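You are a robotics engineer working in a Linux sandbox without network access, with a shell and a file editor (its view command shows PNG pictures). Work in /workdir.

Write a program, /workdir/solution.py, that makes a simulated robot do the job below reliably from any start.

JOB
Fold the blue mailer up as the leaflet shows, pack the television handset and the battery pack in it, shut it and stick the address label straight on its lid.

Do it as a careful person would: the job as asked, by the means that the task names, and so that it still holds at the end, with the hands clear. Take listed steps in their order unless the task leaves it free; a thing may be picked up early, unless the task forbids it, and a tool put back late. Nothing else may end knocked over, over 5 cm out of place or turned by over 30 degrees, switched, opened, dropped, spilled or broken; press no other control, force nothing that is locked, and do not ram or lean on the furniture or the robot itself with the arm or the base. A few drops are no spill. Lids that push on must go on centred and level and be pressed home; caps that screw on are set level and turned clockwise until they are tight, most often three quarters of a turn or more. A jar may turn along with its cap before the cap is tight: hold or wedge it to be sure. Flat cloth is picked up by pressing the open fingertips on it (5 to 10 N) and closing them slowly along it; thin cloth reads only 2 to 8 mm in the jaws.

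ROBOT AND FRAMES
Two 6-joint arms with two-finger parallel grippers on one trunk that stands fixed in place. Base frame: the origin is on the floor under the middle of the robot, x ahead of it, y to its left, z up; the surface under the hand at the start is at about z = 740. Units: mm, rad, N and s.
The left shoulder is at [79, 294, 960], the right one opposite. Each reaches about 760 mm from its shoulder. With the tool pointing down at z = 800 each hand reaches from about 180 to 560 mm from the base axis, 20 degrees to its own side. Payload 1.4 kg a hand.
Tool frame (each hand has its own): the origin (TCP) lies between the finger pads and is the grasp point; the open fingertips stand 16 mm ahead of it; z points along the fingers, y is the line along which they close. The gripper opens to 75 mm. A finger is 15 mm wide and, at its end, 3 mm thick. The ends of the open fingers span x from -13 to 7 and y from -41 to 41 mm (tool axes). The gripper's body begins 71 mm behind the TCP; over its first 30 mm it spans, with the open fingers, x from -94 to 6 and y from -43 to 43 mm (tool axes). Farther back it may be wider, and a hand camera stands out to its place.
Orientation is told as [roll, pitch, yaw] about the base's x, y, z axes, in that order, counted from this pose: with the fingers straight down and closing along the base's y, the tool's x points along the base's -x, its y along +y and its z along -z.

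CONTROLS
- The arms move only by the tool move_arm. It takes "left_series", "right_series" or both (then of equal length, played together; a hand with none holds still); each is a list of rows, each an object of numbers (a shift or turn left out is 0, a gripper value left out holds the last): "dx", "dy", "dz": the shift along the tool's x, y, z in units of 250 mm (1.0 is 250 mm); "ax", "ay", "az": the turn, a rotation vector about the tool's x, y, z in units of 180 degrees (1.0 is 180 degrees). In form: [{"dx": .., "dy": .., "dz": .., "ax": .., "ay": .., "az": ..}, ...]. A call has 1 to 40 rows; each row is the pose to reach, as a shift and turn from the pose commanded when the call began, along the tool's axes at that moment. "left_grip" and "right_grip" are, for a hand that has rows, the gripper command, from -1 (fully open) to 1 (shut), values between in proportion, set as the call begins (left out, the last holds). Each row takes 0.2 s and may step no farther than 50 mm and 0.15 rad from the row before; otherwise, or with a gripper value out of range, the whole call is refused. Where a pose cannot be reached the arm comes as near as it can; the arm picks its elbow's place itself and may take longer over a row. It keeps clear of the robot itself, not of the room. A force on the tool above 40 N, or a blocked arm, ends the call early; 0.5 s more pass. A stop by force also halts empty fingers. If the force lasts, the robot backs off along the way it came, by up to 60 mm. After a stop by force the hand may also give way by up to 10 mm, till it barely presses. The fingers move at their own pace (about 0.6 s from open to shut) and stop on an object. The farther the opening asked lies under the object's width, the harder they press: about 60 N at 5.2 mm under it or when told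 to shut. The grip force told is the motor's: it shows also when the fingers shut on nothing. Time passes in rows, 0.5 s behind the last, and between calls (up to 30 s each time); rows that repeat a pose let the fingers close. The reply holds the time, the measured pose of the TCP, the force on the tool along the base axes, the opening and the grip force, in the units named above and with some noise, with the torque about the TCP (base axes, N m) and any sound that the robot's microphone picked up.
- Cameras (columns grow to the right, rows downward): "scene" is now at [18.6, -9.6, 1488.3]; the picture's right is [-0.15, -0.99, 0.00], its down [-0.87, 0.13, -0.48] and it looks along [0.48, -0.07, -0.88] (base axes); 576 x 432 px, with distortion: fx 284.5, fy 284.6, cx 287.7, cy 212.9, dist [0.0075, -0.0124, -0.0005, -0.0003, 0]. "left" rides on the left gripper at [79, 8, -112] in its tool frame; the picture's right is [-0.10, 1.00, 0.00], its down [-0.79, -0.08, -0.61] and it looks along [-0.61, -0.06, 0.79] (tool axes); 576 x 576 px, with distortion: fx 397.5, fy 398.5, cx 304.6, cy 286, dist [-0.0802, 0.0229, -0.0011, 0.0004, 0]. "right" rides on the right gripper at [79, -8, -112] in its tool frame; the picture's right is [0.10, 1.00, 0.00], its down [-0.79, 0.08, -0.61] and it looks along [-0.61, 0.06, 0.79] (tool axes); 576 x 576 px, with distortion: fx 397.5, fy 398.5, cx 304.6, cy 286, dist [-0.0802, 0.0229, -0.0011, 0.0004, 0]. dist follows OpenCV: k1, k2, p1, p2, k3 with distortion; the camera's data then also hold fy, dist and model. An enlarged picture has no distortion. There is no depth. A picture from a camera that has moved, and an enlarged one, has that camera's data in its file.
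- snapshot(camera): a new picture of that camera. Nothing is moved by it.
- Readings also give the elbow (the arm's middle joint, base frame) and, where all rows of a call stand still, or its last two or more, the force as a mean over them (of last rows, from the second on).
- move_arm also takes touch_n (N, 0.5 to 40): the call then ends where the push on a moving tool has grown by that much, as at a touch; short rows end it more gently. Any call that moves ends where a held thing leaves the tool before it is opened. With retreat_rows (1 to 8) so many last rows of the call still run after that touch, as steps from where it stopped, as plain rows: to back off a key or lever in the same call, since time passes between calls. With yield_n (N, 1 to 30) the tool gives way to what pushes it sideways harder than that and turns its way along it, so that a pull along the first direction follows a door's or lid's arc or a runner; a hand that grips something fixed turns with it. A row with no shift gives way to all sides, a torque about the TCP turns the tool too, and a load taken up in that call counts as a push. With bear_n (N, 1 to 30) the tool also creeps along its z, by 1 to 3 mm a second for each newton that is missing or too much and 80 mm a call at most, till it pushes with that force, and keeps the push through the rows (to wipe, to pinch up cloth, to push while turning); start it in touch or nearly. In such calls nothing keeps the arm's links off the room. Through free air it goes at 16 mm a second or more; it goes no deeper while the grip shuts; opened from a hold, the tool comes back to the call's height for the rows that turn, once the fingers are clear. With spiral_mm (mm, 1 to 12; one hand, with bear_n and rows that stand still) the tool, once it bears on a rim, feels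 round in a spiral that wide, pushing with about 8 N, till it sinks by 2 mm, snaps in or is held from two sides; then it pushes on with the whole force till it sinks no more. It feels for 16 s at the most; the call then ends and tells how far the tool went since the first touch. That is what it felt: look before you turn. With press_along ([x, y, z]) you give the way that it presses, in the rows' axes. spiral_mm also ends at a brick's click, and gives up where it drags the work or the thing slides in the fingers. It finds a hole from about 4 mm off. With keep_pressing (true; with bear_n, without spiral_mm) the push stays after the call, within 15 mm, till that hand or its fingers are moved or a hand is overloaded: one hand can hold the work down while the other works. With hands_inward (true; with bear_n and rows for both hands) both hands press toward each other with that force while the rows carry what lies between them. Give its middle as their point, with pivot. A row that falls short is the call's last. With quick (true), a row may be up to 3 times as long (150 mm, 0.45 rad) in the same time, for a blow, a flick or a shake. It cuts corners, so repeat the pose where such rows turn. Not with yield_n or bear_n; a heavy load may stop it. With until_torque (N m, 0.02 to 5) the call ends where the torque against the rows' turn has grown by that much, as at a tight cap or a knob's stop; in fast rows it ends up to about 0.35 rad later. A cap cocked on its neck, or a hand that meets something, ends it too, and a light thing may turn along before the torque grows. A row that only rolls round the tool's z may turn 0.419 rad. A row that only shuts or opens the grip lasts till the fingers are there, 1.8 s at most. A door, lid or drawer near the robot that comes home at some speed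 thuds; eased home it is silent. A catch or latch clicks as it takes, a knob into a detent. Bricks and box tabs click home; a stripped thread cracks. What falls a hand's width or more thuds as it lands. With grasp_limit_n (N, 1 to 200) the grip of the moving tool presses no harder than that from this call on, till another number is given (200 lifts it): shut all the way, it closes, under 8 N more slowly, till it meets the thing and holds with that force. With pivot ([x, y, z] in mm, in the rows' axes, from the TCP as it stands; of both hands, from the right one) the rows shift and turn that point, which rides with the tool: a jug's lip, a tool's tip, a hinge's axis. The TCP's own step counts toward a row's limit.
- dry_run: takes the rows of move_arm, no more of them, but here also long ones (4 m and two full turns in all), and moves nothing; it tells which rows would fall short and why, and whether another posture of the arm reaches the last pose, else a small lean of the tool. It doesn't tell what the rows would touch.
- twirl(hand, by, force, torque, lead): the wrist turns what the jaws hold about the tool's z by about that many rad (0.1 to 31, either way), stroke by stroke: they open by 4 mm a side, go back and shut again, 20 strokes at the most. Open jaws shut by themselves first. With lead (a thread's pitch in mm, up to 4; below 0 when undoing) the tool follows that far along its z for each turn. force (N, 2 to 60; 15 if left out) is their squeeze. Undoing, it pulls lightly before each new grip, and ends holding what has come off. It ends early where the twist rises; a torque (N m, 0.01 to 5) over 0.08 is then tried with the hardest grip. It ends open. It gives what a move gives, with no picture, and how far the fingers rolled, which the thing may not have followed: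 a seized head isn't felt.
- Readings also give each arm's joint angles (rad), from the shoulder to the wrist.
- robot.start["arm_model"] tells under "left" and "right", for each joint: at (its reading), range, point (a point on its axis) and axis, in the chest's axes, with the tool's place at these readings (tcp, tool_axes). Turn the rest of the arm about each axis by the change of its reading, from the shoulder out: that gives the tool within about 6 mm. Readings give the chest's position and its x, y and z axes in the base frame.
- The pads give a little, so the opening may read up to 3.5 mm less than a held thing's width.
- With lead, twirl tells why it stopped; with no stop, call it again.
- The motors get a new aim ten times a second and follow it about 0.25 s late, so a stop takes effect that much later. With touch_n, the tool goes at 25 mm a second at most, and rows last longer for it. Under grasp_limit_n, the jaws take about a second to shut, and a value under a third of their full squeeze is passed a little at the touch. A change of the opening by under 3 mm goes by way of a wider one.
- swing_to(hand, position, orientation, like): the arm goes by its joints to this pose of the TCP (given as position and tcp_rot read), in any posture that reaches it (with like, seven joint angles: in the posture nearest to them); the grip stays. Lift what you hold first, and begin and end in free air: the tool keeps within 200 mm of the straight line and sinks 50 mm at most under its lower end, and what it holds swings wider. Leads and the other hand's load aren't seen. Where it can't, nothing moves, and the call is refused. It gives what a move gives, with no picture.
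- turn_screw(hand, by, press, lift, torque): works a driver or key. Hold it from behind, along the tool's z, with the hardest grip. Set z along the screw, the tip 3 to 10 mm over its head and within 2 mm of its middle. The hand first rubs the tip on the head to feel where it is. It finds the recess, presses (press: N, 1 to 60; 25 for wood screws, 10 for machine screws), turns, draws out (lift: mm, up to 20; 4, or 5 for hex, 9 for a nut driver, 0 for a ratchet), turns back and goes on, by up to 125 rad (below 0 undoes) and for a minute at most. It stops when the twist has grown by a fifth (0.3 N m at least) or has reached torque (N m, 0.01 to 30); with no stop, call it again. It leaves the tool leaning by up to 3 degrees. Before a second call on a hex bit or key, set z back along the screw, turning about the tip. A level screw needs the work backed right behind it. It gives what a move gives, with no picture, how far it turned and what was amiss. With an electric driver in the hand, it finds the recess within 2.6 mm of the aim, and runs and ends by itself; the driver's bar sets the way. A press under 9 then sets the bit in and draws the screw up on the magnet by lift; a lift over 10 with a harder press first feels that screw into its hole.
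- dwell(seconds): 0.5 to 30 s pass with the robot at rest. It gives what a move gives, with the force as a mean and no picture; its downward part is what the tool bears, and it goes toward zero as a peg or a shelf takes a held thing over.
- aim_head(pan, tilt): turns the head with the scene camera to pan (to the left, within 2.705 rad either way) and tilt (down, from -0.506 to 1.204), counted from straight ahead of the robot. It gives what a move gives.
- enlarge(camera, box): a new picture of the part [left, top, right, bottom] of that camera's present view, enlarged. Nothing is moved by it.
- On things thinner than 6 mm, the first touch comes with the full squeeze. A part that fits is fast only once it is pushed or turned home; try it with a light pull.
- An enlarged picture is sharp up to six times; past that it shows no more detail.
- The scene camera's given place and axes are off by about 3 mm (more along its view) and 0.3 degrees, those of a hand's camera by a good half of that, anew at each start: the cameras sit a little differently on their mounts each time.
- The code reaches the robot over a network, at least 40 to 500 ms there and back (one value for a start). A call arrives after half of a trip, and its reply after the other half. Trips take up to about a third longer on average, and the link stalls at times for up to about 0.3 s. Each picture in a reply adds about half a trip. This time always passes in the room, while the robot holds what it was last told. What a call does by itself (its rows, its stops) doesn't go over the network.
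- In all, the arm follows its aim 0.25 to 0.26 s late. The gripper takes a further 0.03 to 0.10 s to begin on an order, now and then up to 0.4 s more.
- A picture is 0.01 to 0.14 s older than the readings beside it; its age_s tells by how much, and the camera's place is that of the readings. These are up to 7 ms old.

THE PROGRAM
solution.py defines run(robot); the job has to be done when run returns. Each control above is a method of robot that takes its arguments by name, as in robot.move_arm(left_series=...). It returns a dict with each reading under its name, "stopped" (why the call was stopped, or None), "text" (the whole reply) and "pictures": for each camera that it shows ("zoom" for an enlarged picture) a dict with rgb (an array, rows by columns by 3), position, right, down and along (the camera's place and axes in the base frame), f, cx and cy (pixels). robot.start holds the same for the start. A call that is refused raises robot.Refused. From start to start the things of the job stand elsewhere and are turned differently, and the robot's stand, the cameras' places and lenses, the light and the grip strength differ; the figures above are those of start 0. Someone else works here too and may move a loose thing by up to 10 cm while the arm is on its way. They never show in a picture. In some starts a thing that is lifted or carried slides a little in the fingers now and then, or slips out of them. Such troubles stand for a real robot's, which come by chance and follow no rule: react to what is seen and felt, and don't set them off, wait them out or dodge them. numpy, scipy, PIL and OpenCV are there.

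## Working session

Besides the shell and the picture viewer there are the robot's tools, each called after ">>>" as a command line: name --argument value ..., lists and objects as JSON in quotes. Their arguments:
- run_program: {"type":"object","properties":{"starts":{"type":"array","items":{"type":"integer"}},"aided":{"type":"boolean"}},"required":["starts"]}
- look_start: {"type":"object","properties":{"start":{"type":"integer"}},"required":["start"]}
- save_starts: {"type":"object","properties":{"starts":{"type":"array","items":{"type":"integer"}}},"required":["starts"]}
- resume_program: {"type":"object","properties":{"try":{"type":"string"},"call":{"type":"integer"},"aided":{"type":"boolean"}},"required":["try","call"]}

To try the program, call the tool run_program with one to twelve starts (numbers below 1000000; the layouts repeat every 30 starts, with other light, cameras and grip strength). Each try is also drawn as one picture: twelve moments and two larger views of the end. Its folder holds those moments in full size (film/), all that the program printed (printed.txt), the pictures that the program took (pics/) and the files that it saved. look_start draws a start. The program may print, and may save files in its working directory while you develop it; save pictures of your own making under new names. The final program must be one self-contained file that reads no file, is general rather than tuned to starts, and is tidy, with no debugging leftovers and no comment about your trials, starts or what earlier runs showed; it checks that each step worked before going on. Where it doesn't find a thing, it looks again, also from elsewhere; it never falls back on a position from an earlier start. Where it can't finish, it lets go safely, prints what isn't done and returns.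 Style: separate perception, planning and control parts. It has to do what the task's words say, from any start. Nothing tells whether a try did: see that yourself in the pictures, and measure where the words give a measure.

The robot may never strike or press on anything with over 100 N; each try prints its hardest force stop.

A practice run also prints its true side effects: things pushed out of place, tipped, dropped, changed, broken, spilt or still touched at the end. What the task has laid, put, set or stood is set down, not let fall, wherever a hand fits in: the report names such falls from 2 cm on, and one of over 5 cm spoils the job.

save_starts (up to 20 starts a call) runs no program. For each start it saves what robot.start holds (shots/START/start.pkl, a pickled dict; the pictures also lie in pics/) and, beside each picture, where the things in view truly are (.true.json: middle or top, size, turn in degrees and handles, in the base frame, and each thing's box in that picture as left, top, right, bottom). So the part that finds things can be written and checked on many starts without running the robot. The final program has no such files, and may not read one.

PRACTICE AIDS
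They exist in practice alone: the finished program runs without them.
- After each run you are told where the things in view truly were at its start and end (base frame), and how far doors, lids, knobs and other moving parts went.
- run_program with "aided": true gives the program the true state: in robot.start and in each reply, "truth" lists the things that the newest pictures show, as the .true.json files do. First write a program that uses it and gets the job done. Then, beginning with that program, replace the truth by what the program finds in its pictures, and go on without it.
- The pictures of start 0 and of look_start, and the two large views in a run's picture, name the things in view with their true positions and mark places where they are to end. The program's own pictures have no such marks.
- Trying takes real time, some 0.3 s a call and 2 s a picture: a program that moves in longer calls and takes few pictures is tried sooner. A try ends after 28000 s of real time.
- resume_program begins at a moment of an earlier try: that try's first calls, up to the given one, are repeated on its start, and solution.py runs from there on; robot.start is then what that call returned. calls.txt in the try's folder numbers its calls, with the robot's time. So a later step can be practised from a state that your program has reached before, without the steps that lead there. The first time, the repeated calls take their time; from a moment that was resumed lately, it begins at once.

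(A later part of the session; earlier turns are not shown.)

>>> run_program --starts '[194,35,45,46,68,93,60,67,70,71,73,77]' --aided true

```text
start 194: the program ran to its end; ended at 1379 s after 553 calls; force stops 0; side effects: none; picture: runs/088_start194/film.png
truly, at the start (base frame, mm): blue mailer middle [372.0, -99.0, 741.0], turned -68.0 degrees; television handset middle [350.0, 249.0, 749.0], turned -118.0 degrees; blue mailer inside top [375.0, -98.0, 743.0], turned -68.0 degrees; battery pack middle [458.0, 133.0, 748.0], turned -131.0 degrees; address label middle [327.0, -414.0, 815.0], turned -104.0 degrees; blue mailer right front ear middle [339.0, -240.0, 741.0], turned to -0.0 degrees (shut 90.0, open 0.0); blue mailer right outer wall middle [420.0, -219.0, 741.0], turned to -0.0 degrees (shut 90.0, open 0.0); blue mailer right wall top middle [433.0, -250.0, 741.0], turned to 0.0 degrees (shut 90.0, open 0.0); blue mailer right inner wall middle [445.0, -281.0, 741.0], turned to 0.0 degrees (shut 90.0, open 0.0); blue mailer front wall middle [294.0, -131.0, 741.0], turned to 0.0 degrees (shut 90.0, open 0.0); blue mailer left inner wall middle [298.0, 83.0, 741.0], turned to 0.0 degrees (shut 90.0, open 0.0); blue mailer left wall top middle [311.0, 52.0, 741.0], turned to 0.0 degrees (shut 90.0, open 0.0); label feeder middle [366.0, -424.0, 777.0], turned -104.0 degrees; blue mailer left outer wall middle [324.0, 20.0, 741.0], turned to -0.0 degrees (shut 90.0, open 0.0); blue mailer right back ear middle [493.0, -178.0, 741.0], turned to 0.0 degrees (shut 90.0, open 0.0); blue mailer left front ear middle [250.0, -20.0, 741.0], turned to -0.0 degrees (shut 90.0, open 0.0)
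truly, at the end (base frame, mm): blue mailer middle [410.0, -21.0, 741.0], turned -79.0 degrees; address label middle [413.0, -45.0, 802.0], turned -80.0 degrees; label feeder middle [366.0, -424.0, 777.0], turned -104.0 degrees; blue mailer right front ear middle [396.0, -121.0, 773.0], turned to 89.6 degrees (shut 90.0, open 0.0); blue mailer right wall top middle [429.0, -114.0, 803.0], turned to 85.5 degrees (shut 90.0, open 0.0); blue mailer left wall top middle [391.0, 72.0, 803.0], turned to 84.7 degrees (shut 90.0, open 0.0); blue mailer right outer wall middle [430.0, -118.0, 772.0], turned to 89.5 degrees (shut 90.0, open 0.0); blue mailer left front ear middle [358.0, 66.0, 773.0], turned to 89.5 degrees (shut 90.0, open 0.0); blue mailer right inner wall middle [428.0, -111.0, 773.0], turned to 93.8 degrees (shut 90.0, open 0.0); blue mailer right lid wing middle [428.0, -105.0, 778.0], turned to 92.8 degrees (shut 90.0, open 0.0); blue mailer left outer wall middle [391.0, 76.0, 772.0], turned to 89.6 degrees (shut 90.0, open 0.0); blue mailer left inner wall middle [392.0, 69.0, 773.0], turned to 94.6 degrees (shut 90.0, open 0.0); blue mailer left lid wing middle [394.0, 63.0, 778.0], turned to 93.0 degrees (shut 90.0, open 0.0); blue mailer front wall middle [354.0, -32.0, 772.0], turned to 83.3 degrees (shut 90.0, open 0.0); blue mailer tuck flap middle [360.0, -31.0, 771.0], turned to 88.1 degrees (shut 90.0, open 0.0); blue mailer lid middle [410.0, -21.0, 800.0], turned to 91.3 degrees (shut 90.0, open 0.0)
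truly, parts that move: blue mailer right front ear turns from 90 (shut) to 0 (open) degrees: -0 at the start, -13.6 to 149.8 on the way, 89.6 at the end; blue mailer right outer wall turns from 90 (shut) to 0 (open) degrees: -0 at the start, -0.1 to 91.2 on the way, 89.5 at the end; blue mailer right wall top turns from 90 (shut) to 0 (open) degrees: 0 at the start, 0 to 90.4 on the way, 85.5 at the end; blue mailer right inner wall turns from 90 (shut) to 0 (open) degrees: 0 at the start, 0 to 109.8 on the way, 93.8 at the end; blue mailer front wall turns from 90 (shut) to 0 (open) degrees: 0 at the start, 0 to 141.4 on the way, 83.3 at the end; blue mailer left inner wall turns from 90 (shut) to 0 (open) degrees: 0 at the start, 0 to 110.4 on the way, 94.6 at the end; blue mailer left wall top turns from 90 (shut) to 0 (open) degrees: 0 at the start, 0 to 91.8 on the way, 84.7 at the end; blue mailer left outer wall turns from 90 (shut) to 0 (open) degrees: -0 at the start, -0.1 to 91 on the way, 89.6 at the end
ck flat 76
ck 88 88
ck 100 100
ck 116 116
ck 157 157
ck 173 173
ck 190 190
ck 201 201
ck 225 225
ck 236 236
ck 260 260
ck 277 277
ck 306 306
ck 323 323
ck 348 348
ck 365 365
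ck 384 384
ck 403 403
ck 419 419
ck 432 432
ck 458 458
ck 471 471
ck 490 490
ck 505 505
ck 512 512
ck 543 543
ck 552 552
Done; the label is 1 degrees off straight.

start 35: the program ran to its end; ended at 1160 s after 544 calls; force stops 0; side effects: none; picture: runs/088_start35/film.png
truly, at the start (base frame, mm): blue mailer middle [468.0, -110.0, 741.0], turned -124.0 degrees; television handset middle [546.0, 149.0, 749.0], turned 46.0 degrees; blue mailer inside top [471.0, -112.0, 743.0], turned -124.0 degrees; battery pack middle [434.0, 174.0, 748.0], turned 87.0 degrees; address label middle [403.0, -470.0, 815.0], turned -95.0 degrees; blue mailer front wall middle [398.0, -63.0, 741.0], turned to 0.0 degrees (shut 90.0, open 0.0); blue mailer right inner wall middle [357.0, -272.0, 741.0], turned to 0.0 degrees (shut 90.0, open 0.0); blue mailer right wall top middle [376.0, -245.0, 741.0], turned to 0.0 degrees (shut 90.0, open 0.0); blue mailer right outer wall middle [395.0, -217.0, 741.0], turned to -0.0 degrees (shut 90.0, open 0.0); blue mailer right front ear middle [332.0, -162.0, 741.0], turned to -0.0 degrees (shut 90.0, open 0.0); blue mailer left front ear middle [465.0, 35.0, 741.0], turned to -0.0 degrees (shut 90.0, open 0.0); blue mailer right back ear middle [470.0, -255.0, 741.0], turned to 0.0 degrees (shut 90.0, open 0.0); label feeder middle [443.0, -473.0, 777.0], turned -95.0 degrees; blue mailer right lid wing middle [545.0, -295.0, 741.0], turned to 0.0 degrees (shut 90.0, open 0.0); blue mailer left outer wall middle [540.0, -3.0, 741.0], turned to -0.0 degrees (shut 90.0, open 0.0); blue mailer back wall middle [538.0, -158.0, 741.0], turned to -0.0 degrees (shut 90.0, open 0.0)
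truly, at the end (base frame, mm): blue mailer middle [400.0, 16.0, 741.0], turned -90.0 degrees; address label middle [399.0, -8.0, 802.0], turned -91.0 degrees; label feeder middle [443.0, -473.0, 777.0], turned -95.0 degrees; blue mailer left wall top middle [401.0, 111.0, 803.0], turned to 84.2 degrees (shut 90.0, open 0.0); blue mailer right wall top middle [400.0, -79.0, 803.0], turned to 80.0 degrees (shut 90.0, open 0.0); blue mailer left front ear middle [367.0, 111.0, 773.0], turned to 89.5 degrees (shut 90.0, open 0.0); blue mailer right front ear middle [366.0, -79.0, 773.0], turned to 89.4 degrees (shut 90.0, open 0.0); blue mailer left outer wall middle [401.0, 115.0, 772.0], turned to 89.6 degrees (shut 90.0, open 0.0); blue mailer right outer wall middle [400.0, -82.0, 772.0], turned to 89.6 degrees (shut 90.0, open 0.0); blue mailer left inner wall middle [401.0, 107.0, 773.0], turned to 95.1 degrees (shut 90.0, open 0.0); blue mailer left lid wing middle [402.0, 103.0, 778.0], turned to 90.1 degrees (shut 90.0, open 0.0); blue mailer right inner wall middle [400.0, -75.0, 774.0], turned to 99.2 degrees (shut 90.0, open 0.0); blue mailer right lid wing middle [401.0, -70.0, 778.0], turned to 92.9 degrees (shut 90.0, open 0.0); blue mailer front wall middle [343.0, 16.0, 772.0], turned to 83.6 degrees (shut 90.0, open 0.0); blue mailer tuck flap middle [349.0, 16.0, 771.0], turned to 88.1 degrees (shut 90.0, open 0.0); blue mailer lid middle [401.0, 16.0, 800.0], turned to 91.3 degrees (shut 90.0, open 0.0)
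truly, parts that move: blue mailer front wall turns from 90 (shut) to 0 (open) degrees: 0 at the start, 0 to 138.7 on the way, 83.6 at the end; blue mailer right inner wall turns from 90 (shut) to 0 (open) degrees: 0 at the start, 0 to 111.2 on the way, 99.2 at the end; blue mailer right wall top turns from 90 (shut) to 0 (open) degrees: 0 at the start, 0 to 81.2 on the way, 80 at the end; blue mailer right outer wall turns from 90 (shut) to 0 (open) degrees: -0 at the start, -0.3 to 92 on the way, 89.6 at the end; blue mailer right front ear turns from 90 (shut) to 0 (open) degrees: -0 at the start, -7.9 to 150.1 on the way, 89.4 at the end; blue mailer left front ear turns from 90 (shut) to 0 (open) degrees: -0 at the start, -7.9 to 150.3 on the way, 89.5 at the end; blue mailer right back ear turns from 90 (shut) to 0 (open) degrees: 0 at the start, -19.1 to 148.8 on the way, 89.5 at the end; blue mailer right lid wing turns from 90 (shut) to 0 (open) degrees: 0 at the start, 0 to 166.6 on the way, 92.9 at the end
ck flat 94
ck 106 106
ck 122 122
ck 147 147
ck 163 163
ck 174 174
ck 198 198
ck 209 209
ck 233 233
ck 250 250
ck 290 290
ck 307 307
ck 332 332
ck 349 349
ck 368 368
ck 387 387
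ck 403 403
ck 416 416
ck 442 442
ck 455 455
ck 474 474
ck 489 489
ck 504 504
ck 513 513
ck 534 534
ck 543 543
Done; the label is 0 degrees off straight.

start 45: the program ran to its end; ended at 1393 s after 555 calls; force stops 0; side effects: none; picture: runs/088_start45/film.png
truly, at the start (base frame, mm): blue mailer middle [424.0, -18.0, 741.0], turned -68.0 degrees; television handset middle [454.0, 353.0, 749.0], turned 38.0 degrees; blue mailer inside top [428.0, -17.0, 743.0], turned -68.0 degrees; battery pack middle [336.0, 358.0, 748.0], turned -22.0 degrees; address label middle [425.0, -375.0, 815.0], turned -100.0 degrees; blue mailer front wall middle [346.0, -51.0, 741.0], turned to 0.0 degrees (shut 90.0, open 0.0); blue mailer right front ear middle [392.0, -160.0, 741.0], turned to -0.0 degrees (shut 90.0, open 0.0); blue mailer left front ear middle [302.0, 59.0, 741.0], turned to -0.0 degrees (shut 90.0, open 0.0); blue mailer left inner wall middle [349.0, 163.0, 741.0], turned to 0.0 degrees (shut 90.0, open 0.0); blue mailer left wall top middle [362.0, 132.0, 741.0], turned to 0.0 degrees (shut 90.0, open 0.0); blue mailer left outer wall middle [375.0, 101.0, 741.0], turned to -0.0 degrees (shut 90.0, open 0.0); blue mailer right outer wall middle [473.0, -138.0, 741.0], turned to -0.0 degrees (shut 90.0, open 0.0); blue mailer right wall top middle [486.0, -169.0, 741.0], turned to 0.0 degrees (shut 90.0, open 0.0); blue mailer left back ear middle [455.0, 123.0, 741.0], turned to 0.0 degrees (shut 90.0, open 0.0); blue mailer back wall middle [502.0, 14.0, 741.0], turned to -0.0 degrees (shut 90.0, open 0.0); blue mailer right inner wall middle [499.0, -200.0, 741.0], turned to 0.0 degrees (shut 90.0, open 0.0)
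truly, at the end (base frame, mm): blue mailer middle [382.0, 1.0, 741.0], turned -93.0 degrees; address label middle [380.0, -21.0, 802.0], turned -94.0 degrees; label feeder middle [465.0, -382.0, 777.0], turned -100.0 degrees; blue mailer left wall top middle [388.0, 96.0, 803.0], turned to 85.2 degrees (shut 90.0, open 0.0); blue mailer right wall top middle [377.0, -94.0, 803.0], turned to 79.4 degrees (shut 90.0, open 0.0); blue mailer left front ear middle [354.0, 98.0, 773.0], turned to 89.4 degrees (shut 90.0, open 0.0); blue mailer right front ear middle [343.0, -92.0, 773.0], turned to 89.4 degrees (shut 90.0, open 0.0); blue mailer left outer wall middle [388.0, 99.0, 772.0], turned to 89.6 degrees (shut 90.0, open 0.0); blue mailer left inner wall middle [388.0, 92.0, 773.0], turned to 94.1 degrees (shut 90.0, open 0.0); blue mailer left lid wing middle [388.0, 87.0, 778.0], turned to 92.9 degrees (shut 90.0, open 0.0); blue mailer right outer wall middle [377.0, -97.0, 772.0], turned to 89.6 degrees (shut 90.0, open 0.0); blue mailer right inner wall middle [377.0, -90.0, 774.0], turned to 99.8 degrees (shut 90.0, open 0.0); blue mailer right lid wing middle [378.0, -85.0, 778.0], turned to 91.6 degrees (shut 90.0, open 0.0); blue mailer front wall middle [325.0, 4.0, 772.0], turned to 83.7 degrees (shut 90.0, open 0.0); blue mailer tuck flap middle [331.0, 4.0, 771.0], turned to 88.1 degrees (shut 90.0, open 0.0); blue mailer lid middle [383.0, 1.0, 800.0], turned to 91.3 degrees (shut 90.0, open 0.0)
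truly, parts that move: blue mailer front wall turns from 90 (shut) to 0 (open) degrees: 0 at the start, 0 to 138.7 on the way, 83.7 at the end; blue mailer right front ear turns from 90 (shut) to 0 (open) degrees: -0 at the start, -8 to 150.1 on the way, 89.4 at the end; blue mailer left front ear turns from 90 (shut) to 0 (open) degrees: -0 at the start, -8 to 149.4 on the way, 89.4 at the end; blue mailer left inner wall turns from 90 (shut) to 0 (open) degrees: 0 at the start, 0 to 110.4 on the way, 94.1 at the end; blue mailer left wall top turns from 90 (shut) to 0 (open) degrees: 0 at the start, 0 to 90.2 on the way, 85.2 at the end; blue mailer left outer wall turns from 90 (shut) to 0 (open) degrees: -0 at the start, -0.1 to 90.8 on the way, 89.6 at the end; blue mailer right outer wall turns from 90 (shut) to 0 (open) degrees: -0 at the start, -0.7 to 90.4 on the way, 89.6 at the end; blue mailer right wall top turns from 90 (shut) to 0 (open) degrees: 0 at the start, 0 to 90.9 on the way, 79.4 at the end
ck flat 74
ck 86 86
ck 98 98
ck 114 114
ck 141 141
ck 157 157
ck 174 174
ck 185 185
ck 199 199
ck 223 223
ck 234 234
ck 258 258
ck 275 275
ck 312 312
ck 329 329
ck 360 360
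ck 377 377
ck 396 396
ck 415 415
ck 431 431
ck 444 444
ck 470 470
ck 483 483
ck 502 502
ck 517 517
ck 524 524
ck 545 545
ck 554 554
Done; the label is 0 degrees off straight.

start 46: the program ran to its end; ended at 1334 s after 569 calls; force stops 1, the hardest at 40 N; side effects: none; picture: runs/088_start46/film.png
truly, at the start (base frame, mm): blue mailer middle [440.0, -68.0, 741.0], turned -9.0 degrees; television handset middle [487.0, 359.0, 749.0], turned -2.0 degrees; blue mailer inside top [441.0, -64.0, 743.0], turned -9.0 degrees; battery pack middle [279.0, 207.0, 748.0], turned -132.0 degrees; address label middle [357.0, -322.0, 815.0], turned -121.0 degrees; blue mailer left front ear middle [310.0, -131.0, 741.0], turned to -0.0 degrees (shut 90.0, open 0.0); blue mailer left outer wall middle [313.0, -47.0, 741.0], turned to -0.0 degrees (shut 90.0, open 0.0); blue mailer left wall top middle [279.0, -42.0, 741.0], turned to 0.0 degrees (shut 90.0, open 0.0); blue mailer left inner wall middle [246.0, -37.0, 741.0], turned to 0.0 degrees (shut 90.0, open 0.0); blue mailer front wall middle [427.0, -151.0, 741.0], turned to 0.0 degrees (shut 90.0, open 0.0); blue mailer left lid wing middle [358.0, 115.0, 741.0], turned to 0.0 degrees (shut 90.0, open 0.0); blue mailer left back ear middle [336.0, 33.0, 741.0], turned to 0.0 degrees (shut 90.0, open 0.0); blue mailer lid middle [466.0, 98.0, 741.0], turned to -0.0 degrees (shut 90.0, open 0.0); blue mailer back wall middle [453.0, 16.0, 741.0], turned to -0.0 degrees (shut 90.0, open 0.0); label feeder middle [392.0, -342.0, 777.0], turned -121.0 degrees; blue mailer tuck flap middle [479.0, 176.0, 741.0], turned to -0.0 degrees (shut 90.0, open 0.0)
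truly, at the end (base frame, mm): blue mailer middle [389.0, 2.0, 741.0], turned -92.0 degrees; address label middle [386.0, -20.0, 802.0], turned -93.0 degrees; label feeder middle [392.0, -342.0, 777.0], turned -121.0 degrees; blue mailer left wall top middle [393.0, 97.0, 803.0], turned to 84.8 degrees (shut 90.0, open 0.0); blue mailer left front ear middle [359.0, 98.0, 773.0], turned to 89.4 degrees (shut 90.0, open 0.0); blue mailer right wall top middle [385.0, -93.0, 803.0], turned to 84.1 degrees (shut 90.0, open 0.0); blue mailer left outer wall middle [393.0, 100.0, 772.0], turned to 89.6 degrees (shut 90.0, open 0.0); blue mailer right front ear middle [351.0, -92.0, 773.0], turned to 89.4 degrees (shut 90.0, open 0.0); blue mailer left inner wall middle [392.0, 93.0, 773.0], turned to 94.5 degrees (shut 90.0, open 0.0); blue mailer left lid wing middle [393.0, 88.0, 778.0], turned to 92.7 degrees (shut 90.0, open 0.0); blue mailer right outer wall middle [385.0, -96.0, 772.0], turned to 89.6 degrees (shut 90.0, open 0.0); blue mailer right inner wall middle [385.0, -89.0, 773.0], turned to 95.2 degrees (shut 90.0, open 0.0); blue mailer right lid wing middle [386.0, -85.0, 778.0], turned to 90.9 degrees (shut 90.0, open 0.0); blue mailer front wall middle [331.0, 4.0, 772.0], turned to 83.6 degrees (shut 90.0, open 0.0); blue mailer lid middle [389.0, 2.0, 800.0], turned to 91.3 degrees (shut 90.0, open 0.0); blue mailer tuck flap middle [337.0, 4.0, 771.0], turned to 88.1 degrees (shut 90.0, open 0.0)
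truly, parts that move: blue mailer left front ear turns from 90 (shut) to 0 (open) degrees: -0 at the start, -6.8 to 149.2 on the way, 89.4 at the end; blue mailer left outer wall turns from 90 (shut) to 0 (open) degrees: -0 at the start, -0.1 to 91.6 on the way, 89.6 at the end; blue mailer left wall top turns from 90 (shut) to 0 (open) degrees: 0 at the start, 0 to 89.6 on the way, 84.8 at the end; blue mailer left inner wall turns from 90 (shut) to 0 (open) degrees: 0 at the start, 0 to 110.5 on the way, 94.5 at the end; blue mailer front wall turns from 90 (shut) to 0 (open) degrees: 0 at the start, 0 to 138.2 on the way, 83.6 at the end; blue mailer left lid wing turns from 90 (shut) to 0 (open) degrees: 0 at the start, 0 to 165.4 on the way, 92.7 at the end; blue mailer left back ear turns from 90 (shut) to 0 (open) degrees: 0 at the start, -12 to 149.3 on the way, 89.5 at the end; blue mailer lid turns from 90 (shut) to 0 (open) degrees: -0 at the start, -60 to 91.7 on the way, 91.3 at the end
Trying again: stopped in row 14 (right hand): the force on the tool passed its limit at 40 N (the readings are from after the stop); the commanded pose is now the measured one.
ck flat 89
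ck 101 101
ck 117 117
ck 142 142
ck 166 166
ck 183 183
ck 194 194
ck 218 218
ck 229 229
ck 253 253
ck 270 270
ck 319 319
ck 329 329
ck 346 346
ck 374 374
ck 391 391
ck 410 410
ck 429 429
ck 445 445
ck 458 458
ck 484 484
ck 497 497
ck 516 516
ck 531 531
ck 538 538
ck 559 559
ck 568 568
Done; the label is 0 degrees off straight.

start 68: the program ran to its end; ended at 1294 s after 578 calls; force stops 0; side effects: none; picture: runs/088_start68/film.png
truly, at the start (base frame, mm): blue mailer middle [360.0, 8.0, 741.0], turned -119.0 degrees; television handset middle [320.0, 468.0, 749.0], turned 167.0 degrees; blue mailer inside top [363.0, 6.0, 743.0], turned -119.0 degrees; battery pack middle [576.0, 234.0, 748.0], turned -147.0 degrees; address label middle [361.0, -296.0, 815.0], turned -107.0 degrees; blue mailer right outer wall middle [297.0, -105.0, 741.0], turned to -0.0 degrees (shut 90.0, open 0.0); blue mailer right front ear middle [229.0, -56.0, 741.0], turned to -0.0 degrees (shut 90.0, open 0.0); blue mailer right wall top middle [281.0, -135.0, 741.0], turned to 0.0 degrees (shut 90.0, open 0.0); blue mailer right inner wall middle [265.0, -164.0, 741.0], turned to 0.0 degrees (shut 90.0, open 0.0); blue mailer front wall middle [286.0, 49.0, 741.0], turned to 0.0 degrees (shut 90.0, open 0.0); blue mailer right back ear middle [375.0, -136.0, 741.0], turned to 0.0 degrees (shut 90.0, open 0.0); blue mailer back wall middle [434.0, -33.0, 741.0], turned to -0.0 degrees (shut 90.0, open 0.0); blue mailer right lid wing middle [453.0, -169.0, 741.0], turned to 0.0 degrees (shut 90.0, open 0.0); blue mailer lid middle [506.0, -73.0, 741.0], turned to -0.0 degrees (shut 90.0, open 0.0); blue mailer left front ear middle [344.0, 152.0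, 741.0], turned to -0.0 degrees (shut 90.0, open 0.0); blue mailer left outer wall middle [422.0, 121.0, 741.0], turned to -0.0 degrees (shut 90.0, open 0.0)
truly, at the end (base frame, mm): blue mailer middle [397.0, 23.0, 741.0], turned -89.0 degrees; address label middle [398.0, -1.0, 802.0], turned -89.0 degrees; label feeder middle [400.0, -308.0, 777.0], turned -107.0 degrees; blue mailer right wall top middle [398.0, -72.0, 803.0], turned to 79.9 degrees (shut 90.0, open 0.0); blue mailer left wall top middle [395.0, 118.0, 803.0], turned to 82.2 degrees (shut 90.0, open 0.0); blue mailer right front ear middle [364.0, -73.0, 773.0], turned to 89.4 degrees (shut 90.0, open 0.0); blue mailer left front ear middle [362.0, 118.0, 773.0], turned to 89.4 degrees (shut 90.0, open 0.0); blue mailer right outer wall middle [398.0, -75.0, 772.0], turned to 89.6 degrees (shut 90.0, open 0.0); blue mailer left outer wall middle [395.0, 122.0, 772.0], turned to 89.6 degrees (shut 90.0, open 0.0); blue mailer right inner wall middle [398.0, -68.0, 774.0], turned to 99.3 degrees (shut 90.0, open 0.0); blue mailer right lid wing middle [399.0, -62.0, 778.0], turned to 95.9 degrees (shut 90.0, open 0.0); blue mailer left inner wall middle [395.0, 114.0, 773.0], turned to 97.1 degrees (shut 90.0, open 0.0); blue mailer left lid wing middle [396.0, 110.0, 778.0], turned to 91.1 degrees (shut 90.0, open 0.0); blue mailer front wall middle [339.0, 22.0, 772.0], turned to 83.2 degrees (shut 90.0, open 0.0); blue mailer tuck flap middle [345.0, 22.0, 771.0], turned to 88.1 degrees (shut 90.0, open 0.0); blue mailer lid middle [397.0, 23.0, 800.0], turned to 91.3 degrees (shut 90.0, open 0.0)
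truly, parts that move: blue mailer right outer wall turns from 90 (shut) to 0 (open) degrees: -0 at the start, -0.1 to 92.3 on the way, 89.6 at the end; blue mailer right front ear turns from 90 (shut) to 0 (open) degrees: -0 at the start, -4.2 to 149.9 on the way, 89.4 at the end; blue mailer right wall top turns from 90 (shut) to 0 (open) degrees: 0 at the start, 0 to 83.3 on the way, 79.9 at the end; blue mailer right inner wall turns from 90 (shut) to 0 (open) degrees: 0 at the start, 0 to 111 on the way, 99.3 at the end; blue mailer front wall turns from 90 (shut) to 0 (open) degrees: 0 at the start, 0 to 136.8 on the way, 83.2 at the end; blue mailer right back ear turns from 90 (shut) to 0 (open) degrees: 0 at the start, -25.3 to 149 on the way, 89.5 at the end; blue mailer back wall turns from 90 (shut) to 0 (open) degrees: -0 at the start, -0 to 145.5 on the way, 91.3 at the end; blue mailer right lid wing turns from 90 (shut) to 0 (open) degrees: 0 at the start, 0 to 166.3 on the way, 95.9 at the end
ck flat 69
ck 81 81
ck 93 93
ck 109 109
ck 138 138
Trying to fold the front wall: a hand could not follow its way.
ck 160 160
ck 186 186
ck 199 199
ck 210 210
ck 234 234
ck 245 245
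ck 269 269
ck 286 286
ck 320 320
ck 337 337
ck 365 365
ck 382 382
ck 401 401
ck 420 420
ck 436 436
ck 449 449
ck 458 458
ck 484 484
ck 497 497
ck 516 516
ck 531 531
ck 540 540
ck 547 547
ck 568 568
ck 577 577
Done; the label is 0 degrees off straight.

start 93: the program ran to its end; ended at 1246 s after 547 calls; force stops 0; side effects: none; picture: runs/088_start93/film.png
truly, at the start (base frame, mm): blue mailer middle [293.0, -43.0, 741.0], turned -99.0 degrees; television handset middle [328.0, 278.0, 749.0], turned 74.0 degrees; blue mailer inside top [297.0, -44.0, 743.0], turned -99.0 degrees; battery pack middle [427.0, 212.0, 748.0], turned -49.0 degrees; address label middle [296.0, -366.0, 815.0], turned -75.0 degrees; blue mailer left inner wall middle [325.0, 150.0, 741.0], turned to 0.0 degrees (shut 90.0, open 0.0); blue mailer left wall top middle [320.0, 117.0, 741.0], turned to 0.0 degrees (shut 90.0, open 0.0); blue mailer left outer wall middle [314.0, 84.0, 741.0], turned to -0.0 degrees (shut 90.0, open 0.0); blue mailer left front ear middle [231.0, 87.0, 741.0], turned to -0.0 degrees (shut 90.0, open 0.0); blue mailer left back ear middle [395.0, 60.0, 741.0], turned to 0.0 degrees (shut 90.0, open 0.0); blue mailer front wall middle [210.0, -30.0, 741.0], turned to 0.0 degrees (shut 90.0, open 0.0); blue mailer right outer wall middle [272.0, -171.0, 741.0], turned to -0.0 degrees (shut 90.0, open 0.0); blue mailer left lid wing middle [477.0, 37.0, 741.0], turned to 0.0 degrees (shut 90.0, open 0.0); blue mailer right front ear middle [192.0, -147.0, 741.0], turned to -0.0 degrees (shut 90.0, open 0.0); blue mailer back wall middle [377.0, -57.0, 741.0], turned to -0.0 degrees (shut 90.0, open 0.0); blue mailer right wall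 top middle [267.0, -204.0, 741.0], turned to 0.0 degrees (shut 90.0, open 0.0)
truly, at the end (base frame, mm): blue mailer middle [399.0, -21.0, 741.0], turned -79.0 degrees; address label middle [401.0, -48.0, 802.0], turned -78.0 degrees; label feeder middle [335.0, -355.0, 777.0], turned -75.0 degrees; blue mailer right wall top middle [416.0, -115.0, 803.0], turned to 86.1 degrees (shut 90.0, open 0.0); blue mailer right front ear middle [383.0, -121.0, 773.0], turned to 89.4 degrees (shut 90.0, open 0.0); blue mailer left wall top middle [381.0, 72.0, 803.0], turned to 84.7 degrees (shut 90.0, open 0.0); blue mailer right outer wall middle [417.0, -118.0, 772.0], turned to 89.6 degrees (shut 90.0, open 0.0); blue mailer left front ear middle [348.0, 66.0, 773.0], turned to 89.4 degrees (shut 90.0, open 0.0); blue mailer right inner wall middle [416.0, -111.0, 773.0], turned to 93.2 degrees (shut 90.0, open 0.0); blue mailer right lid wing middle [416.0, -105.0, 778.0], turned to 92.9 degrees (shut 90.0, open 0.0); blue mailer left outer wall middle [380.0, 76.0, 772.0], turned to 89.6 degrees (shut 90.0, open 0.0); blue mailer left inner wall middle [381.0, 69.0, 773.0], turned to 94.6 degrees (shut 90.0, open 0.0); blue mailer left lid wing middle [383.0, 64.0, 778.0], turned to 91.7 degrees (shut 90.0, open 0.0); blue mailer front wall middle [342.0, -32.0, 772.0], turned to 83.6 degrees (shut 90.0, open 0.0); blue mailer tuck flap middle [348.0, -31.0, 771.0], turned to 88.2 degrees (shut 90.0, open 0.0); blue mailer lid middle [399.0, -21.0, 800.0], turned to 91.3 degrees (shut 90.0, open 0.0)
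truly, parts that move: blue mailer left inner wall turns from 90 (shut) to 0 (open) degrees: 0 at the start, 0 to 110.5 on the way, 94.6 at the end; blue mailer left wall top turns from 90 (shut) to 0 (open) degrees: 0 at the start, 0 to 89.3 on the way, 84.7 at the end; blue mailer left outer wall turns from 90 (shut) to 0 (open) degrees: -0 at the start, -0.1 to 91.7 on the way, 89.6 at the end; blue mailer left front ear turns from 90 (shut) to 0 (open) degrees: -0 at the start, -10.5 to 150.1 on the way, 89.4 at the end; blue mailer left back ear turns from 90 (shut) to 0 (open) degrees: 0 at the start, -12.3 to 148.5 on the way, 89.5 at the end; blue mailer front wall turns from 90 (shut) to 0 (open) degrees: 0 at the start, 0 to 139.9 on the way, 83.6 at the end; blue mailer right outer wall turns from 90 (shut) to 0 (open) degrees: -0 at the start, -0.1 to 91 on the way, 89.6 at the end; blue mailer left lid wing turns from 90 (shut) to 0 (open) degrees: 0 at the start, 0 to 162.4 on the way, 91.7 at the end
ck flat 79
ck 91 91
ck 107 107
ck 135 135
ck 151 151
ck 168 168
ck 179 179
ck 203 203
ck 214 214
ck 238 238
ck 255 255
ck 289 289
ck 306 306
ck 341 341
ck 358 358
ck 377 377
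ck 396 396
ck 412 412
ck 425 425
ck 451 451
ck 464 464
ck 483 483
ck 498 498
ck 505 505
ck 537 537
ck 546 546
Done; the label is 2 degrees off straight.

start 60: the program ran to its end; ended at 1058 s after 472 calls; force stops 0; side effects: none; picture: runs/088_start60/film.png
truly, at the start (base frame, mm): blue mailer middle [384.0, -11.0, 741.0], turned -67.0 degrees; television handset middle [396.0, 305.0, 749.0], turned 27.0 degrees; blue mailer inside top [388.0, -10.0, 743.0], turned -67.0 degrees; battery pack middle [649.0, 237.0, 748.0], turned 107.0 degrees; address label middle [371.0, -361.0, 815.0], turned -59.0 degrees; blue mailer right front ear middle [354.0, -153.0, 741.0], turned to -0.0 degrees (shut 90.0, open 0.0); blue mailer front wall middle [307.0, -44.0, 741.0], turned to 0.0 degrees (shut 90.0, open 0.0); blue mailer right outer wall middle [435.0, -130.0, 741.0], turned to -0.0 degrees (shut 90.0, open 0.0); blue mailer left inner wall middle [307.0, 169.0, 741.0], turned to 0.0 degrees (shut 90.0, open 0.0); blue mailer left wall top middle [320.0, 139.0, 741.0], turned to 0.0 degrees (shut 90.0, open 0.0); blue mailer right wall top middle [448.0, -161.0, 741.0], turned to 0.0 degrees (shut 90.0, open 0.0); blue mailer left outer wall middle [334.0, 107.0, 741.0], turned to -0.0 degrees (shut 90.0, open 0.0); blue mailer left back ear middle [414.0, 131.0, 741.0], turned to 0.0 degrees (shut 90.0, open 0.0); blue mailer right inner wall middle [461.0, -192.0, 741.0], turned to 0.0 degrees (shut 90.0, open 0.0); label feeder middle [406.0, -340.0, 777.0], turned -59.0 degrees; blue mailer left front ear middle [261.0, 65.0, 741.0], turned to -0.0 degrees (shut 90.0, open 0.0)
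truly, at the end (base frame, mm): blue mailer middle [462.0, 14.0, 788.0], turned -98.0 degrees; blue mailer inside top [465.0, 13.0, 786.0], turned -98.0 degrees; battery pack middle [634.0, 249.0, 748.0], turned 109.0 degrees; address label middle [371.0, -361.0, 815.0], turned -59.0 degrees; label feeder middle [406.0, -340.0, 777.0], turned -59.0 degrees; blue mailer right front ear middle [461.0, -82.0, 833.0], turned to 89.4 degrees (shut 90.0, open 0.0); blue mailer left front ear middle [486.0, 106.0, 833.0], turned to 89.4 degrees (shut 90.0, open 0.0); blue mailer right outer wall middle [475.0, -88.0, 803.0], turned to 89.6 degrees (shut 90.0, open 0.0); blue mailer left outer wall middle [501.0, 108.0, 803.0], turned to 89.6 degrees (shut 90.0, open 0.0); blue mailer front wall middle [461.0, 14.0, 853.0], turned to 83.7 degrees (shut 90.0, open 0.0)
truly, parts that move: blue mailer right front ear turns from 90 (shut) to 0 (open) degrees: -0 at the start, -7.3 to 149.9 on the way, 89.4 at the end; blue mailer front wall turns from 90 (shut) to 0 (open) degrees: 0 at the start, 0 to 138.4 on the way, 83.7 at the end; blue mailer right outer wall turns from 90 (shut) to 0 (open) degrees: -0 at the start, -0.1 to 91.2 on the way, 89.6 at the end; blue mailer left inner wall turns from 90 (shut) to 0 (open) degrees: 0 at the start, -0.1 to 111.2 on the way, 99.5 at the end; blue mailer left wall top turns from 90 (shut) to 0 (open) degrees: 0 at the start, 0 to 89.1 on the way, 79.7 at the end; blue mailer right wall top turns from 90 (shut) to 0 (open) degrees: 0 at the start, 0 to 90.3 on the way, 79.1 at the end; blue mailer left outer wall turns from 90 (shut) to 0 (open) degrees: -0 at the start, -0.1 to 91.8 on the way, 89.6 at the end; blue mailer left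 back ear turns from 90 (shut) to 0 (open) degrees: 0 at the start, -14.4 to 148.6 on the way, 89.4 at the end
ck flat 68
ck 80 80
ck 96 96
ck 126 126
ck 142 142
ck 153 153
ck 177 177
ck 196 196
ck 220 220
ck 237 237
ck 262 262
ck 279 279
ck 322 322
Trying to pack the television handset: the television handset is no longer where it was.
ck 336 336
ck 353 353
Trying to pack the battery pack: the fingers missed the battery pack.
ck 379 379
Trying to slide the mailer to pack the battery pack: the fingers missed the tray's wall.
Trying to slide the mailer to pack the battery pack: the fingers missed the tray's wall.
Trying to slide the mailer to pack the battery pack: the fingers missed the tray's wall.
Trying to slide the mailer to pack the battery pack: the fingers missed the tray's wall.
Trying to slide the mailer to pack the battery pack: the fingers missed the tray's wall.
Giving up, as the attempts to slide the mailer to pack the battery pack failed. Not done: pack it, shut it, label it.

start 67: the program ran to its end; ended at 1244 s after 573 calls; force stops 1, the hardest at 40 N; side effects: none; picture: runs/088_start67/film.png
truly, at the start (base frame, mm): blue mailer middle [387.0, -64.0, 741.0], turned -100.0 degrees; television handset middle [358.0, 300.0, 749.0], turned 136.0 degrees; blue mailer inside top [391.0, -65.0, 743.0], turned -100.0 degrees; battery pack middle [279.0, 124.0, 748.0], turned 176.0 degrees; address label middle [358.0, -464.0, 815.0], turned -115.0 degrees; blue mailer right outer wall middle [365.0, -191.0, 741.0], turned to -0.0 degrees (shut 90.0, open 0.0); blue mailer right wall top middle [359.0, -225.0, 741.0], turned to 0.0 degrees (shut 90.0, open 0.0); blue mailer left front ear middle [326.0, 67.0,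 741.0], turned to -0.0 degrees (shut 90.0, open 0.0); blue mailer right inner wall middle [353.0, -257.0, 741.0], turned to 0.0 degrees (shut 90.0, open 0.0); blue mailer right front ear middle [285.0, -167.0, 741.0], turned to -0.0 degrees (shut 90.0, open 0.0); blue mailer left wall top middle [415.0, 96.0, 741.0], turned to 0.0 degrees (shut 90.0, open 0.0); blue mailer right back ear middle [448.0, -196.0, 741.0], turned to 0.0 degrees (shut 90.0, open 0.0); blue mailer left inner wall middle [421.0, 129.0, 741.0], turned to 0.0 degrees (shut 90.0, open 0.0); blue mailer left outer wall middle [409.0, 63.0, 741.0], turned to -0.0 degrees (shut 90.0, open 0.0); blue mailer front wall middle [304.0, -50.0, 741.0], turned to 0.0 degrees (shut 90.0, open 0.0); blue mailer back wall middle [470.0, -79.0, 741.0], turned to -0.0 degrees (shut 90.0, open 0.0)
truly, at the end (base frame, mm): blue mailer middle [385.0, 11.0, 741.0], turned -91.0 degrees; address label middle [384.0, -17.0, 802.0], turned -95.0 degrees; label feeder middle [395.0, -482.0, 777.0], turned -115.0 degrees; blue mailer left wall top middle [386.0, 106.0, 803.0], turned to 84.8 degrees (shut 90.0, open 0.0); blue mailer right wall top middle [383.0, -84.0, 803.0], turned to 85.0 degrees (shut 90.0, open 0.0); blue mailer left front ear middle [353.0, 107.0, 773.0], turned to 89.4 degrees (shut 90.0, open 0.0); blue mailer right front ear middle [349.0, -83.0, 773.0], turned to 89.4 degrees (shut 90.0, open 0.0); blue mailer left outer wall middle [386.0, 110.0, 772.0], turned to 89.6 degrees (shut 90.0, open 0.0); blue mailer right outer wall middle [383.0, -87.0, 772.0], turned to 89.6 degrees (shut 90.0, open 0.0); blue mailer left inner wall middle [386.0, 102.0, 773.0], turned to 94.5 degrees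 (shut 90.0, open 0.0); blue mailer left lid wing middle [387.0, 97.0, 778.0], turned to 92.5 degrees (shut 90.0, open 0.0); blue mailer right inner wall middle [383.0, -80.0, 773.0], turned to 94.3 degrees (shut 90.0, open 0.0); blue mailer right lid wing middle [384.0, -75.0, 778.0], turned to 91.9 degrees (shut 90.0, open 0.0); blue mailer front wall middle [327.0, 12.0, 772.0], turned to 83.4 degrees (shut 90.0, open 0.0); blue mailer tuck flap middle [333.0, 12.0, 771.0], turned to 88.1 degrees (shut 90.0, open 0.0); blue mailer lid middle [385.0, 11.0, 800.0], turned to 91.3 degrees (shut 90.0, open 0.0)
truly, parts that move: blue mailer right outer wall turns from 90 (shut) to 0 (open) degrees: -0 at the start, -0.2 to 91.2 on the way, 89.6 at the end; blue mailer right wall top turns from 90 (shut) to 0 (open) degrees: 0 at the start, 0 to 90 on the way, 85 at the end; blue mailer left front ear turns from 90 (shut) to 0 (open) degrees: -0 at the start, -8.6 to 149.9 on the way, 89.4 at the end; blue mailer right inner wall turns from 90 (shut) to 0 (open) degrees: 0 at the start, 0 to 106.9 on the way, 94.3 at the end; blue mailer right front ear turns from 90 (shut) to 0 (open) degrees: -0 at the start, -8.6 to 149.8 on the way, 89.4 at the end; blue mailer left wall top turns from 90 (shut) to 0 (open) degrees: 0 at the start, 0 to 87.9 on the way, 84.8 at the end; blue mailer right back ear turns from 90 (shut) to 0 (open) degrees: 0 at the start, -27.8 to 148.6 on the way, 89.5 at the end; blue mailer left inner wall turns from 90 (shut) to 0 (open) degrees: 0 at the start, -0.1 to 110.5 on the way, 94.5 at the end
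ck flat 75
ck 87 87
ck 103 103
ck 128 128
ck 144 144
ck 161 161
ck 172 172
ck 185 185
ck 209 209
ck 229 229
ck 253 253
ck 270 270
Trying to lock the right wall: stopped in row 9 (right hand): the force on the tool passed its limit at 40 N (the readings are from after the stop); the commanded pose is now the measured one.
ck 302 302
ck 312 312
ck 329 329
ck 363 363
ck 384 384
ck 403 403
ck 422 422
ck 438 438
ck 451 451
ck 477 477
ck 490 490
ck 509 509
ck 524 524
ck 533 533
ck 542 542
ck 563 563
ck 572 572
Done; the label is 4 degrees off straight.

start 70: the program ran to its end; ended at 1254 s after 534 calls; force stops 0; side effects: none; picture: runs/088_start70/film.png
truly, at the start (base frame, mm): blue mailer middle [383.0, -67.0, 741.0], turned -113.0 degrees; television handset middle [292.0, 161.0, 749.0], turned 113.0 degrees; blue mailer inside top [387.0, -68.0, 743.0], turned -113.0 degrees; battery pack middle [402.0, 254.0, 748.0], turned 79.0 degrees; address label middle [412.0, -429.0, 815.0], turned -83.0 degrees; blue mailer right outer wall middle [332.0, -185.0, 741.0], turned to -0.0 degrees (shut 90.0, open 0.0); blue mailer right back ear middle [413.0, -208.0, 741.0], turned to 0.0 degrees (shut 90.0, open 0.0); blue mailer right wall top middle [319.0, -216.0, 741.0], turned to 0.0 degrees (shut 90.0, open 0.0); blue mailer right inner wall middle [306.0, -247.0, 741.0], turned to 0.0 degrees (shut 90.0, open 0.0); blue mailer right front ear middle [260.0, -143.0, 741.0], turned to -0.0 degrees (shut 90.0, open 0.0); blue mailer right lid wing middle [494.0, -233.0, 741.0], turned to 0.0 degrees (shut 90.0, open 0.0); blue mailer back wall middle [461.0, -100.0, 741.0], turned to -0.0 degrees (shut 90.0, open 0.0); blue mailer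 front wall middle [306.0, -33.0, 741.0], turned to 0.0 degrees (shut 90.0, open 0.0); blue mailer lid middle [537.0, -133.0, 741.0], turned to -0.0 degrees (shut 90.0, open 0.0); blue mailer left front ear middle [354.0, 75.0, 741.0], turned to -0.0 degrees (shut 90.0, open 0.0); label feeder middle [453.0, -424.0, 777.0], turned -83.0 degrees
truly, at the end (base frame, mm): blue mailer middle [397.0, -24.0, 741.0], turned -64.0 degrees; address label middle [406.0, -46.0, 802.0], turned -64.0 degrees; label feeder middle [453.0, -424.0, 777.0], turned -83.0 degrees; blue mailer right front ear middle [408.0, -125.0, 773.0], turned to 89.4 degrees (shut 90.0, open 0.0); blue mailer right wall top middle [439.0, -110.0, 803.0], turned to 82.7 degrees (shut 90.0, open 0.0); blue mailer left wall top middle [355.0, 61.0, 803.0], turned to 83.5 degrees (shut 90.0, open 0.0); blue mailer right outer wall middle [440.0, -113.0, 772.0], turned to 89.6 degrees (shut 90.0, open 0.0); blue mailer right inner wall middle [437.0, -106.0, 773.0], turned to 96.6 degrees (shut 90.0, open 0.0); blue mailer right lid wing middle [435.0, -100.0, 778.0], turned to 97.2 degrees (shut 90.0, open 0.0); blue mailer left outer wall middle [354.0, 64.0, 772.0], turned to 89.6 degrees (shut 90.0, open 0.0); blue mailer front wall middle [345.0, -49.0, 772.0], turned to 83.5 degrees (shut 90.0, open 0.0); blue mailer tuck flap middle [351.0, -47.0, 771.0], turned to 88.1 degrees (shut 90.0, open 0.0); blue mailer left inner wall middle [357.0, 58.0, 773.0], turned to 95.8 degrees (shut 90.0, open 0.0); blue mailer left front ear middle [325.0, 46.0, 773.0], turned to 89.4 degrees (shut 90.0, open 0.0); blue mailer left lid wing middle [360.0, 54.0, 778.0], turned to 92.2 degrees (shut 90.0, open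 0.0); blue mailer lid middle [397.0, -24.0, 800.0], turned to 91.3 degrees (shut 90.0, open 0.0)
truly, parts that move: blue mailer right outer wall turns from 90 (shut) to 0 (open) degrees: -0 at the start, -0.1 to 91.7 on the way, 89.6 at the end; blue mailer right back ear turns from 90 (shut) to 0 (open) degrees: 0 at the start, -22.7 to 149.7 on the way, 89.5 at the end; blue mailer right wall top turns from 90 (shut) to 0 (open) degrees: 0 at the start, 0 to 87 on the way, 82.7 at the end; blue mailer right inner wall turns from 90 (shut) to 0 (open) degrees: 0 at the start, 0 to 110.8 on the way, 96.6 at the end; blue mailer right front ear turns from 90 (shut) to 0 (open) degrees: -0 at the start, -9 to 148.5 on the way, 89.4 at the end; blue mailer right lid wing turns from 90 (shut) to 0 (open) degrees: 0 at the start, 0 to 165.6 on the way, 97.2 at the end; blue mailer back wall turns from 90 (shut) to 0 (open) degrees: -0 at the start, -0.1 to 144.6 on the way, 91.3 at the end; blue mailer front wall turns from 90 (shut) to 0 (open) degrees: 0 at the start, 0 to 139.2 on the way, 83.5 at the end
ck flat 76
ck 88 88
ck 104 104
ck 129 129
ck 145 145
ck 156 156
ck 180 180
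ck 191 191
ck 215 215
ck 232 232
ck 273 273
ck 290 290
ck 318 318
ck 335 335
ck 354 354
ck 373 373
ck 389 389
ck 402 402
ck 411 411
ck 437 437
ck 450 450
ck 469 469
ck 484 484
ck 491 491
ck 524 524
ck 533 533
Done; the label is 0 degrees off straight.

start 71: the program ran to its end; ended at 1181 s after 553 calls; force stops 1, the hardest at 40 N; side effects: none; picture: runs/088_start71/film.png
truly, at the start (base frame, mm): blue mailer middle [263.0, -158.0, 741.0], turned -75.0 degrees; television handset middle [308.0, 177.0, 749.0], turned -165.0 degrees; blue mailer inside top [267.0, -157.0, 743.0], turned -75.0 degrees; battery pack middle [457.0, 99.0, 748.0], turned -8.0 degrees; address label middle [382.0, -522.0, 815.0], turned -57.0 degrees; blue mailer right inner wall middle [315.0, -347.0, 741.0], turned to 0.0 degrees (shut 90.0, open 0.0); blue mailer left wall top middle [220.0, -1.0, 741.0], turned to 0.0 degrees (shut 90.0, open 0.0); blue mailer left back ear middle [311.0, -21.0, 741.0], turned to 0.0 degrees (shut 90.0, open 0.0); blue mailer left inner wall middle [211.0, 32.0, 741.0], turned to 0.0 degrees (shut 90.0, open 0.0); blue mailer right wall top middle [306.0, -315.0, 741.0], turned to 0.0 degrees (shut 90.0, open 0.0); blue mailer left outer wall middle [229.0, -33.0, 741.0], turned to -0.0 degrees (shut 90.0, open 0.0); blue mailer right outer wall middle [297.0, -282.0, 741.0], turned to -0.0 degrees (shut 90.0, open 0.0); blue mailer right back ear middle [374.0, -250.0, 741.0], turned to 0.0 degrees (shut 90.0, open 0.0); label feeder middle [416.0, -500.0, 777.0], turned -57.0 degrees; blue mailer left lid wing middle [396.0, -8.0, 741.0], turned to 0.0 degrees (shut 90.0, open 0.0); blue mailer right front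 ear middle [214.0, -294.0, 741.0], turned to -0.0 degrees (shut 90.0, open 0.0)
truly, at the end (base frame, mm): blue mailer middle [404.0, -21.0, 741.0], turned -61.0 degrees; address label middle [412.0, -41.0, 802.0], turned -61.0 degrees; label feeder middle [416.0, -500.0, 777.0], turned -57.0 degrees; blue mailer right front ear middle [420.0, -121.0, 773.0], turned to 89.8 degrees (shut 90.0, open 0.0); blue mailer right wall top middle [450.0, -105.0, 803.0], turned to 86.3 degrees (shut 90.0, open 0.0); blue mailer left wall top middle [359.0, 62.0, 803.0], turned to 82.5 degrees (shut 90.0, open 0.0); blue mailer right outer wall middle [452.0, -108.0, 772.0], turned to 89.6 degrees (shut 90.0, open 0.0); blue mailer right lid wing middle [446.0, -96.0, 778.0], turned to 93.6 degrees (shut 90.0, open 0.0); blue mailer front wall middle [354.0, -49.0, 772.0], turned to 83.2 degrees (shut 90.0, open 0.0); blue mailer right inner wall middle [448.0, -101.0, 773.0], turned to 93.0 degrees (shut 90.0, open 0.0); blue mailer left outer wall middle [357.0, 65.0, 772.0], turned to 89.6 degrees (shut 90.0, open 0.0); blue mailer tuck flap middle [359.0, -46.0, 771.0], turned to 87.9 degrees (shut 90.0, open 0.0); blue mailer left inner wall middle [361.0, 59.0, 773.0], turned to 96.8 degrees (shut 90.0, open 0.0); blue mailer left lid wing middle [364.0, 55.0, 778.0], turned to 91.5 degrees (shut 90.0, open 0.0); blue mailer left front ear middle [329.0, 46.0, 773.0], turned to 89.4 degrees (shut 90.0, open 0.0); blue mailer lid middle [405.0, -21.0, 800.0], turned to 91.5 degrees (shut 90.0, open 0.0)
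truly, parts that move: blue mailer right inner wall turns from 90 (shut) to 0 (open) degrees: 0 at the start, 0 to 110.5 on the way, 93 at the end; blue mailer left wall top turns from 90 (shut) to 0 (open) degrees: 0 at the start, 0 to 90 on the way, 82.5 at the end; blue mailer left back ear turns from 90 (shut) to 0 (open) degrees: 0 at the start, -13.4 to 149.3 on the way, 89.5 at the end; blue mailer left inner wall turns from 90 (shut) to 0 (open) degrees: 0 at the start, 0 to 110.5 on the way, 96.8 at the end; blue mailer right wall top turns from 90 (shut) to 0 (open) degrees: 0 at the start, 0 to 90.2 on the way, 86.3 at the end; blue mailer left outer wall turns from 90 (shut) to 0 (open) degrees: -0 at the start, -0.1 to 91.6 on the way, 89.6 at the end; blue mailer right outer wall turns from 90 (shut) to 0 (open) degrees: -0 at the start, -0.1 to 91 on the way, 89.6 at the end; blue mailer right back ear turns from 90 (shut) to 0 (open) degrees: 0 at the start, -28.3 to 149.3 on the way, 89.5 at the end
ck flat 78
ck 90 90
ck 102 102
ck 118 118
ck 148 148
ck 164 164
ck 175 175
ck 199 199
ck 210 210
ck 234 234
ck 251 251
ck 279 279
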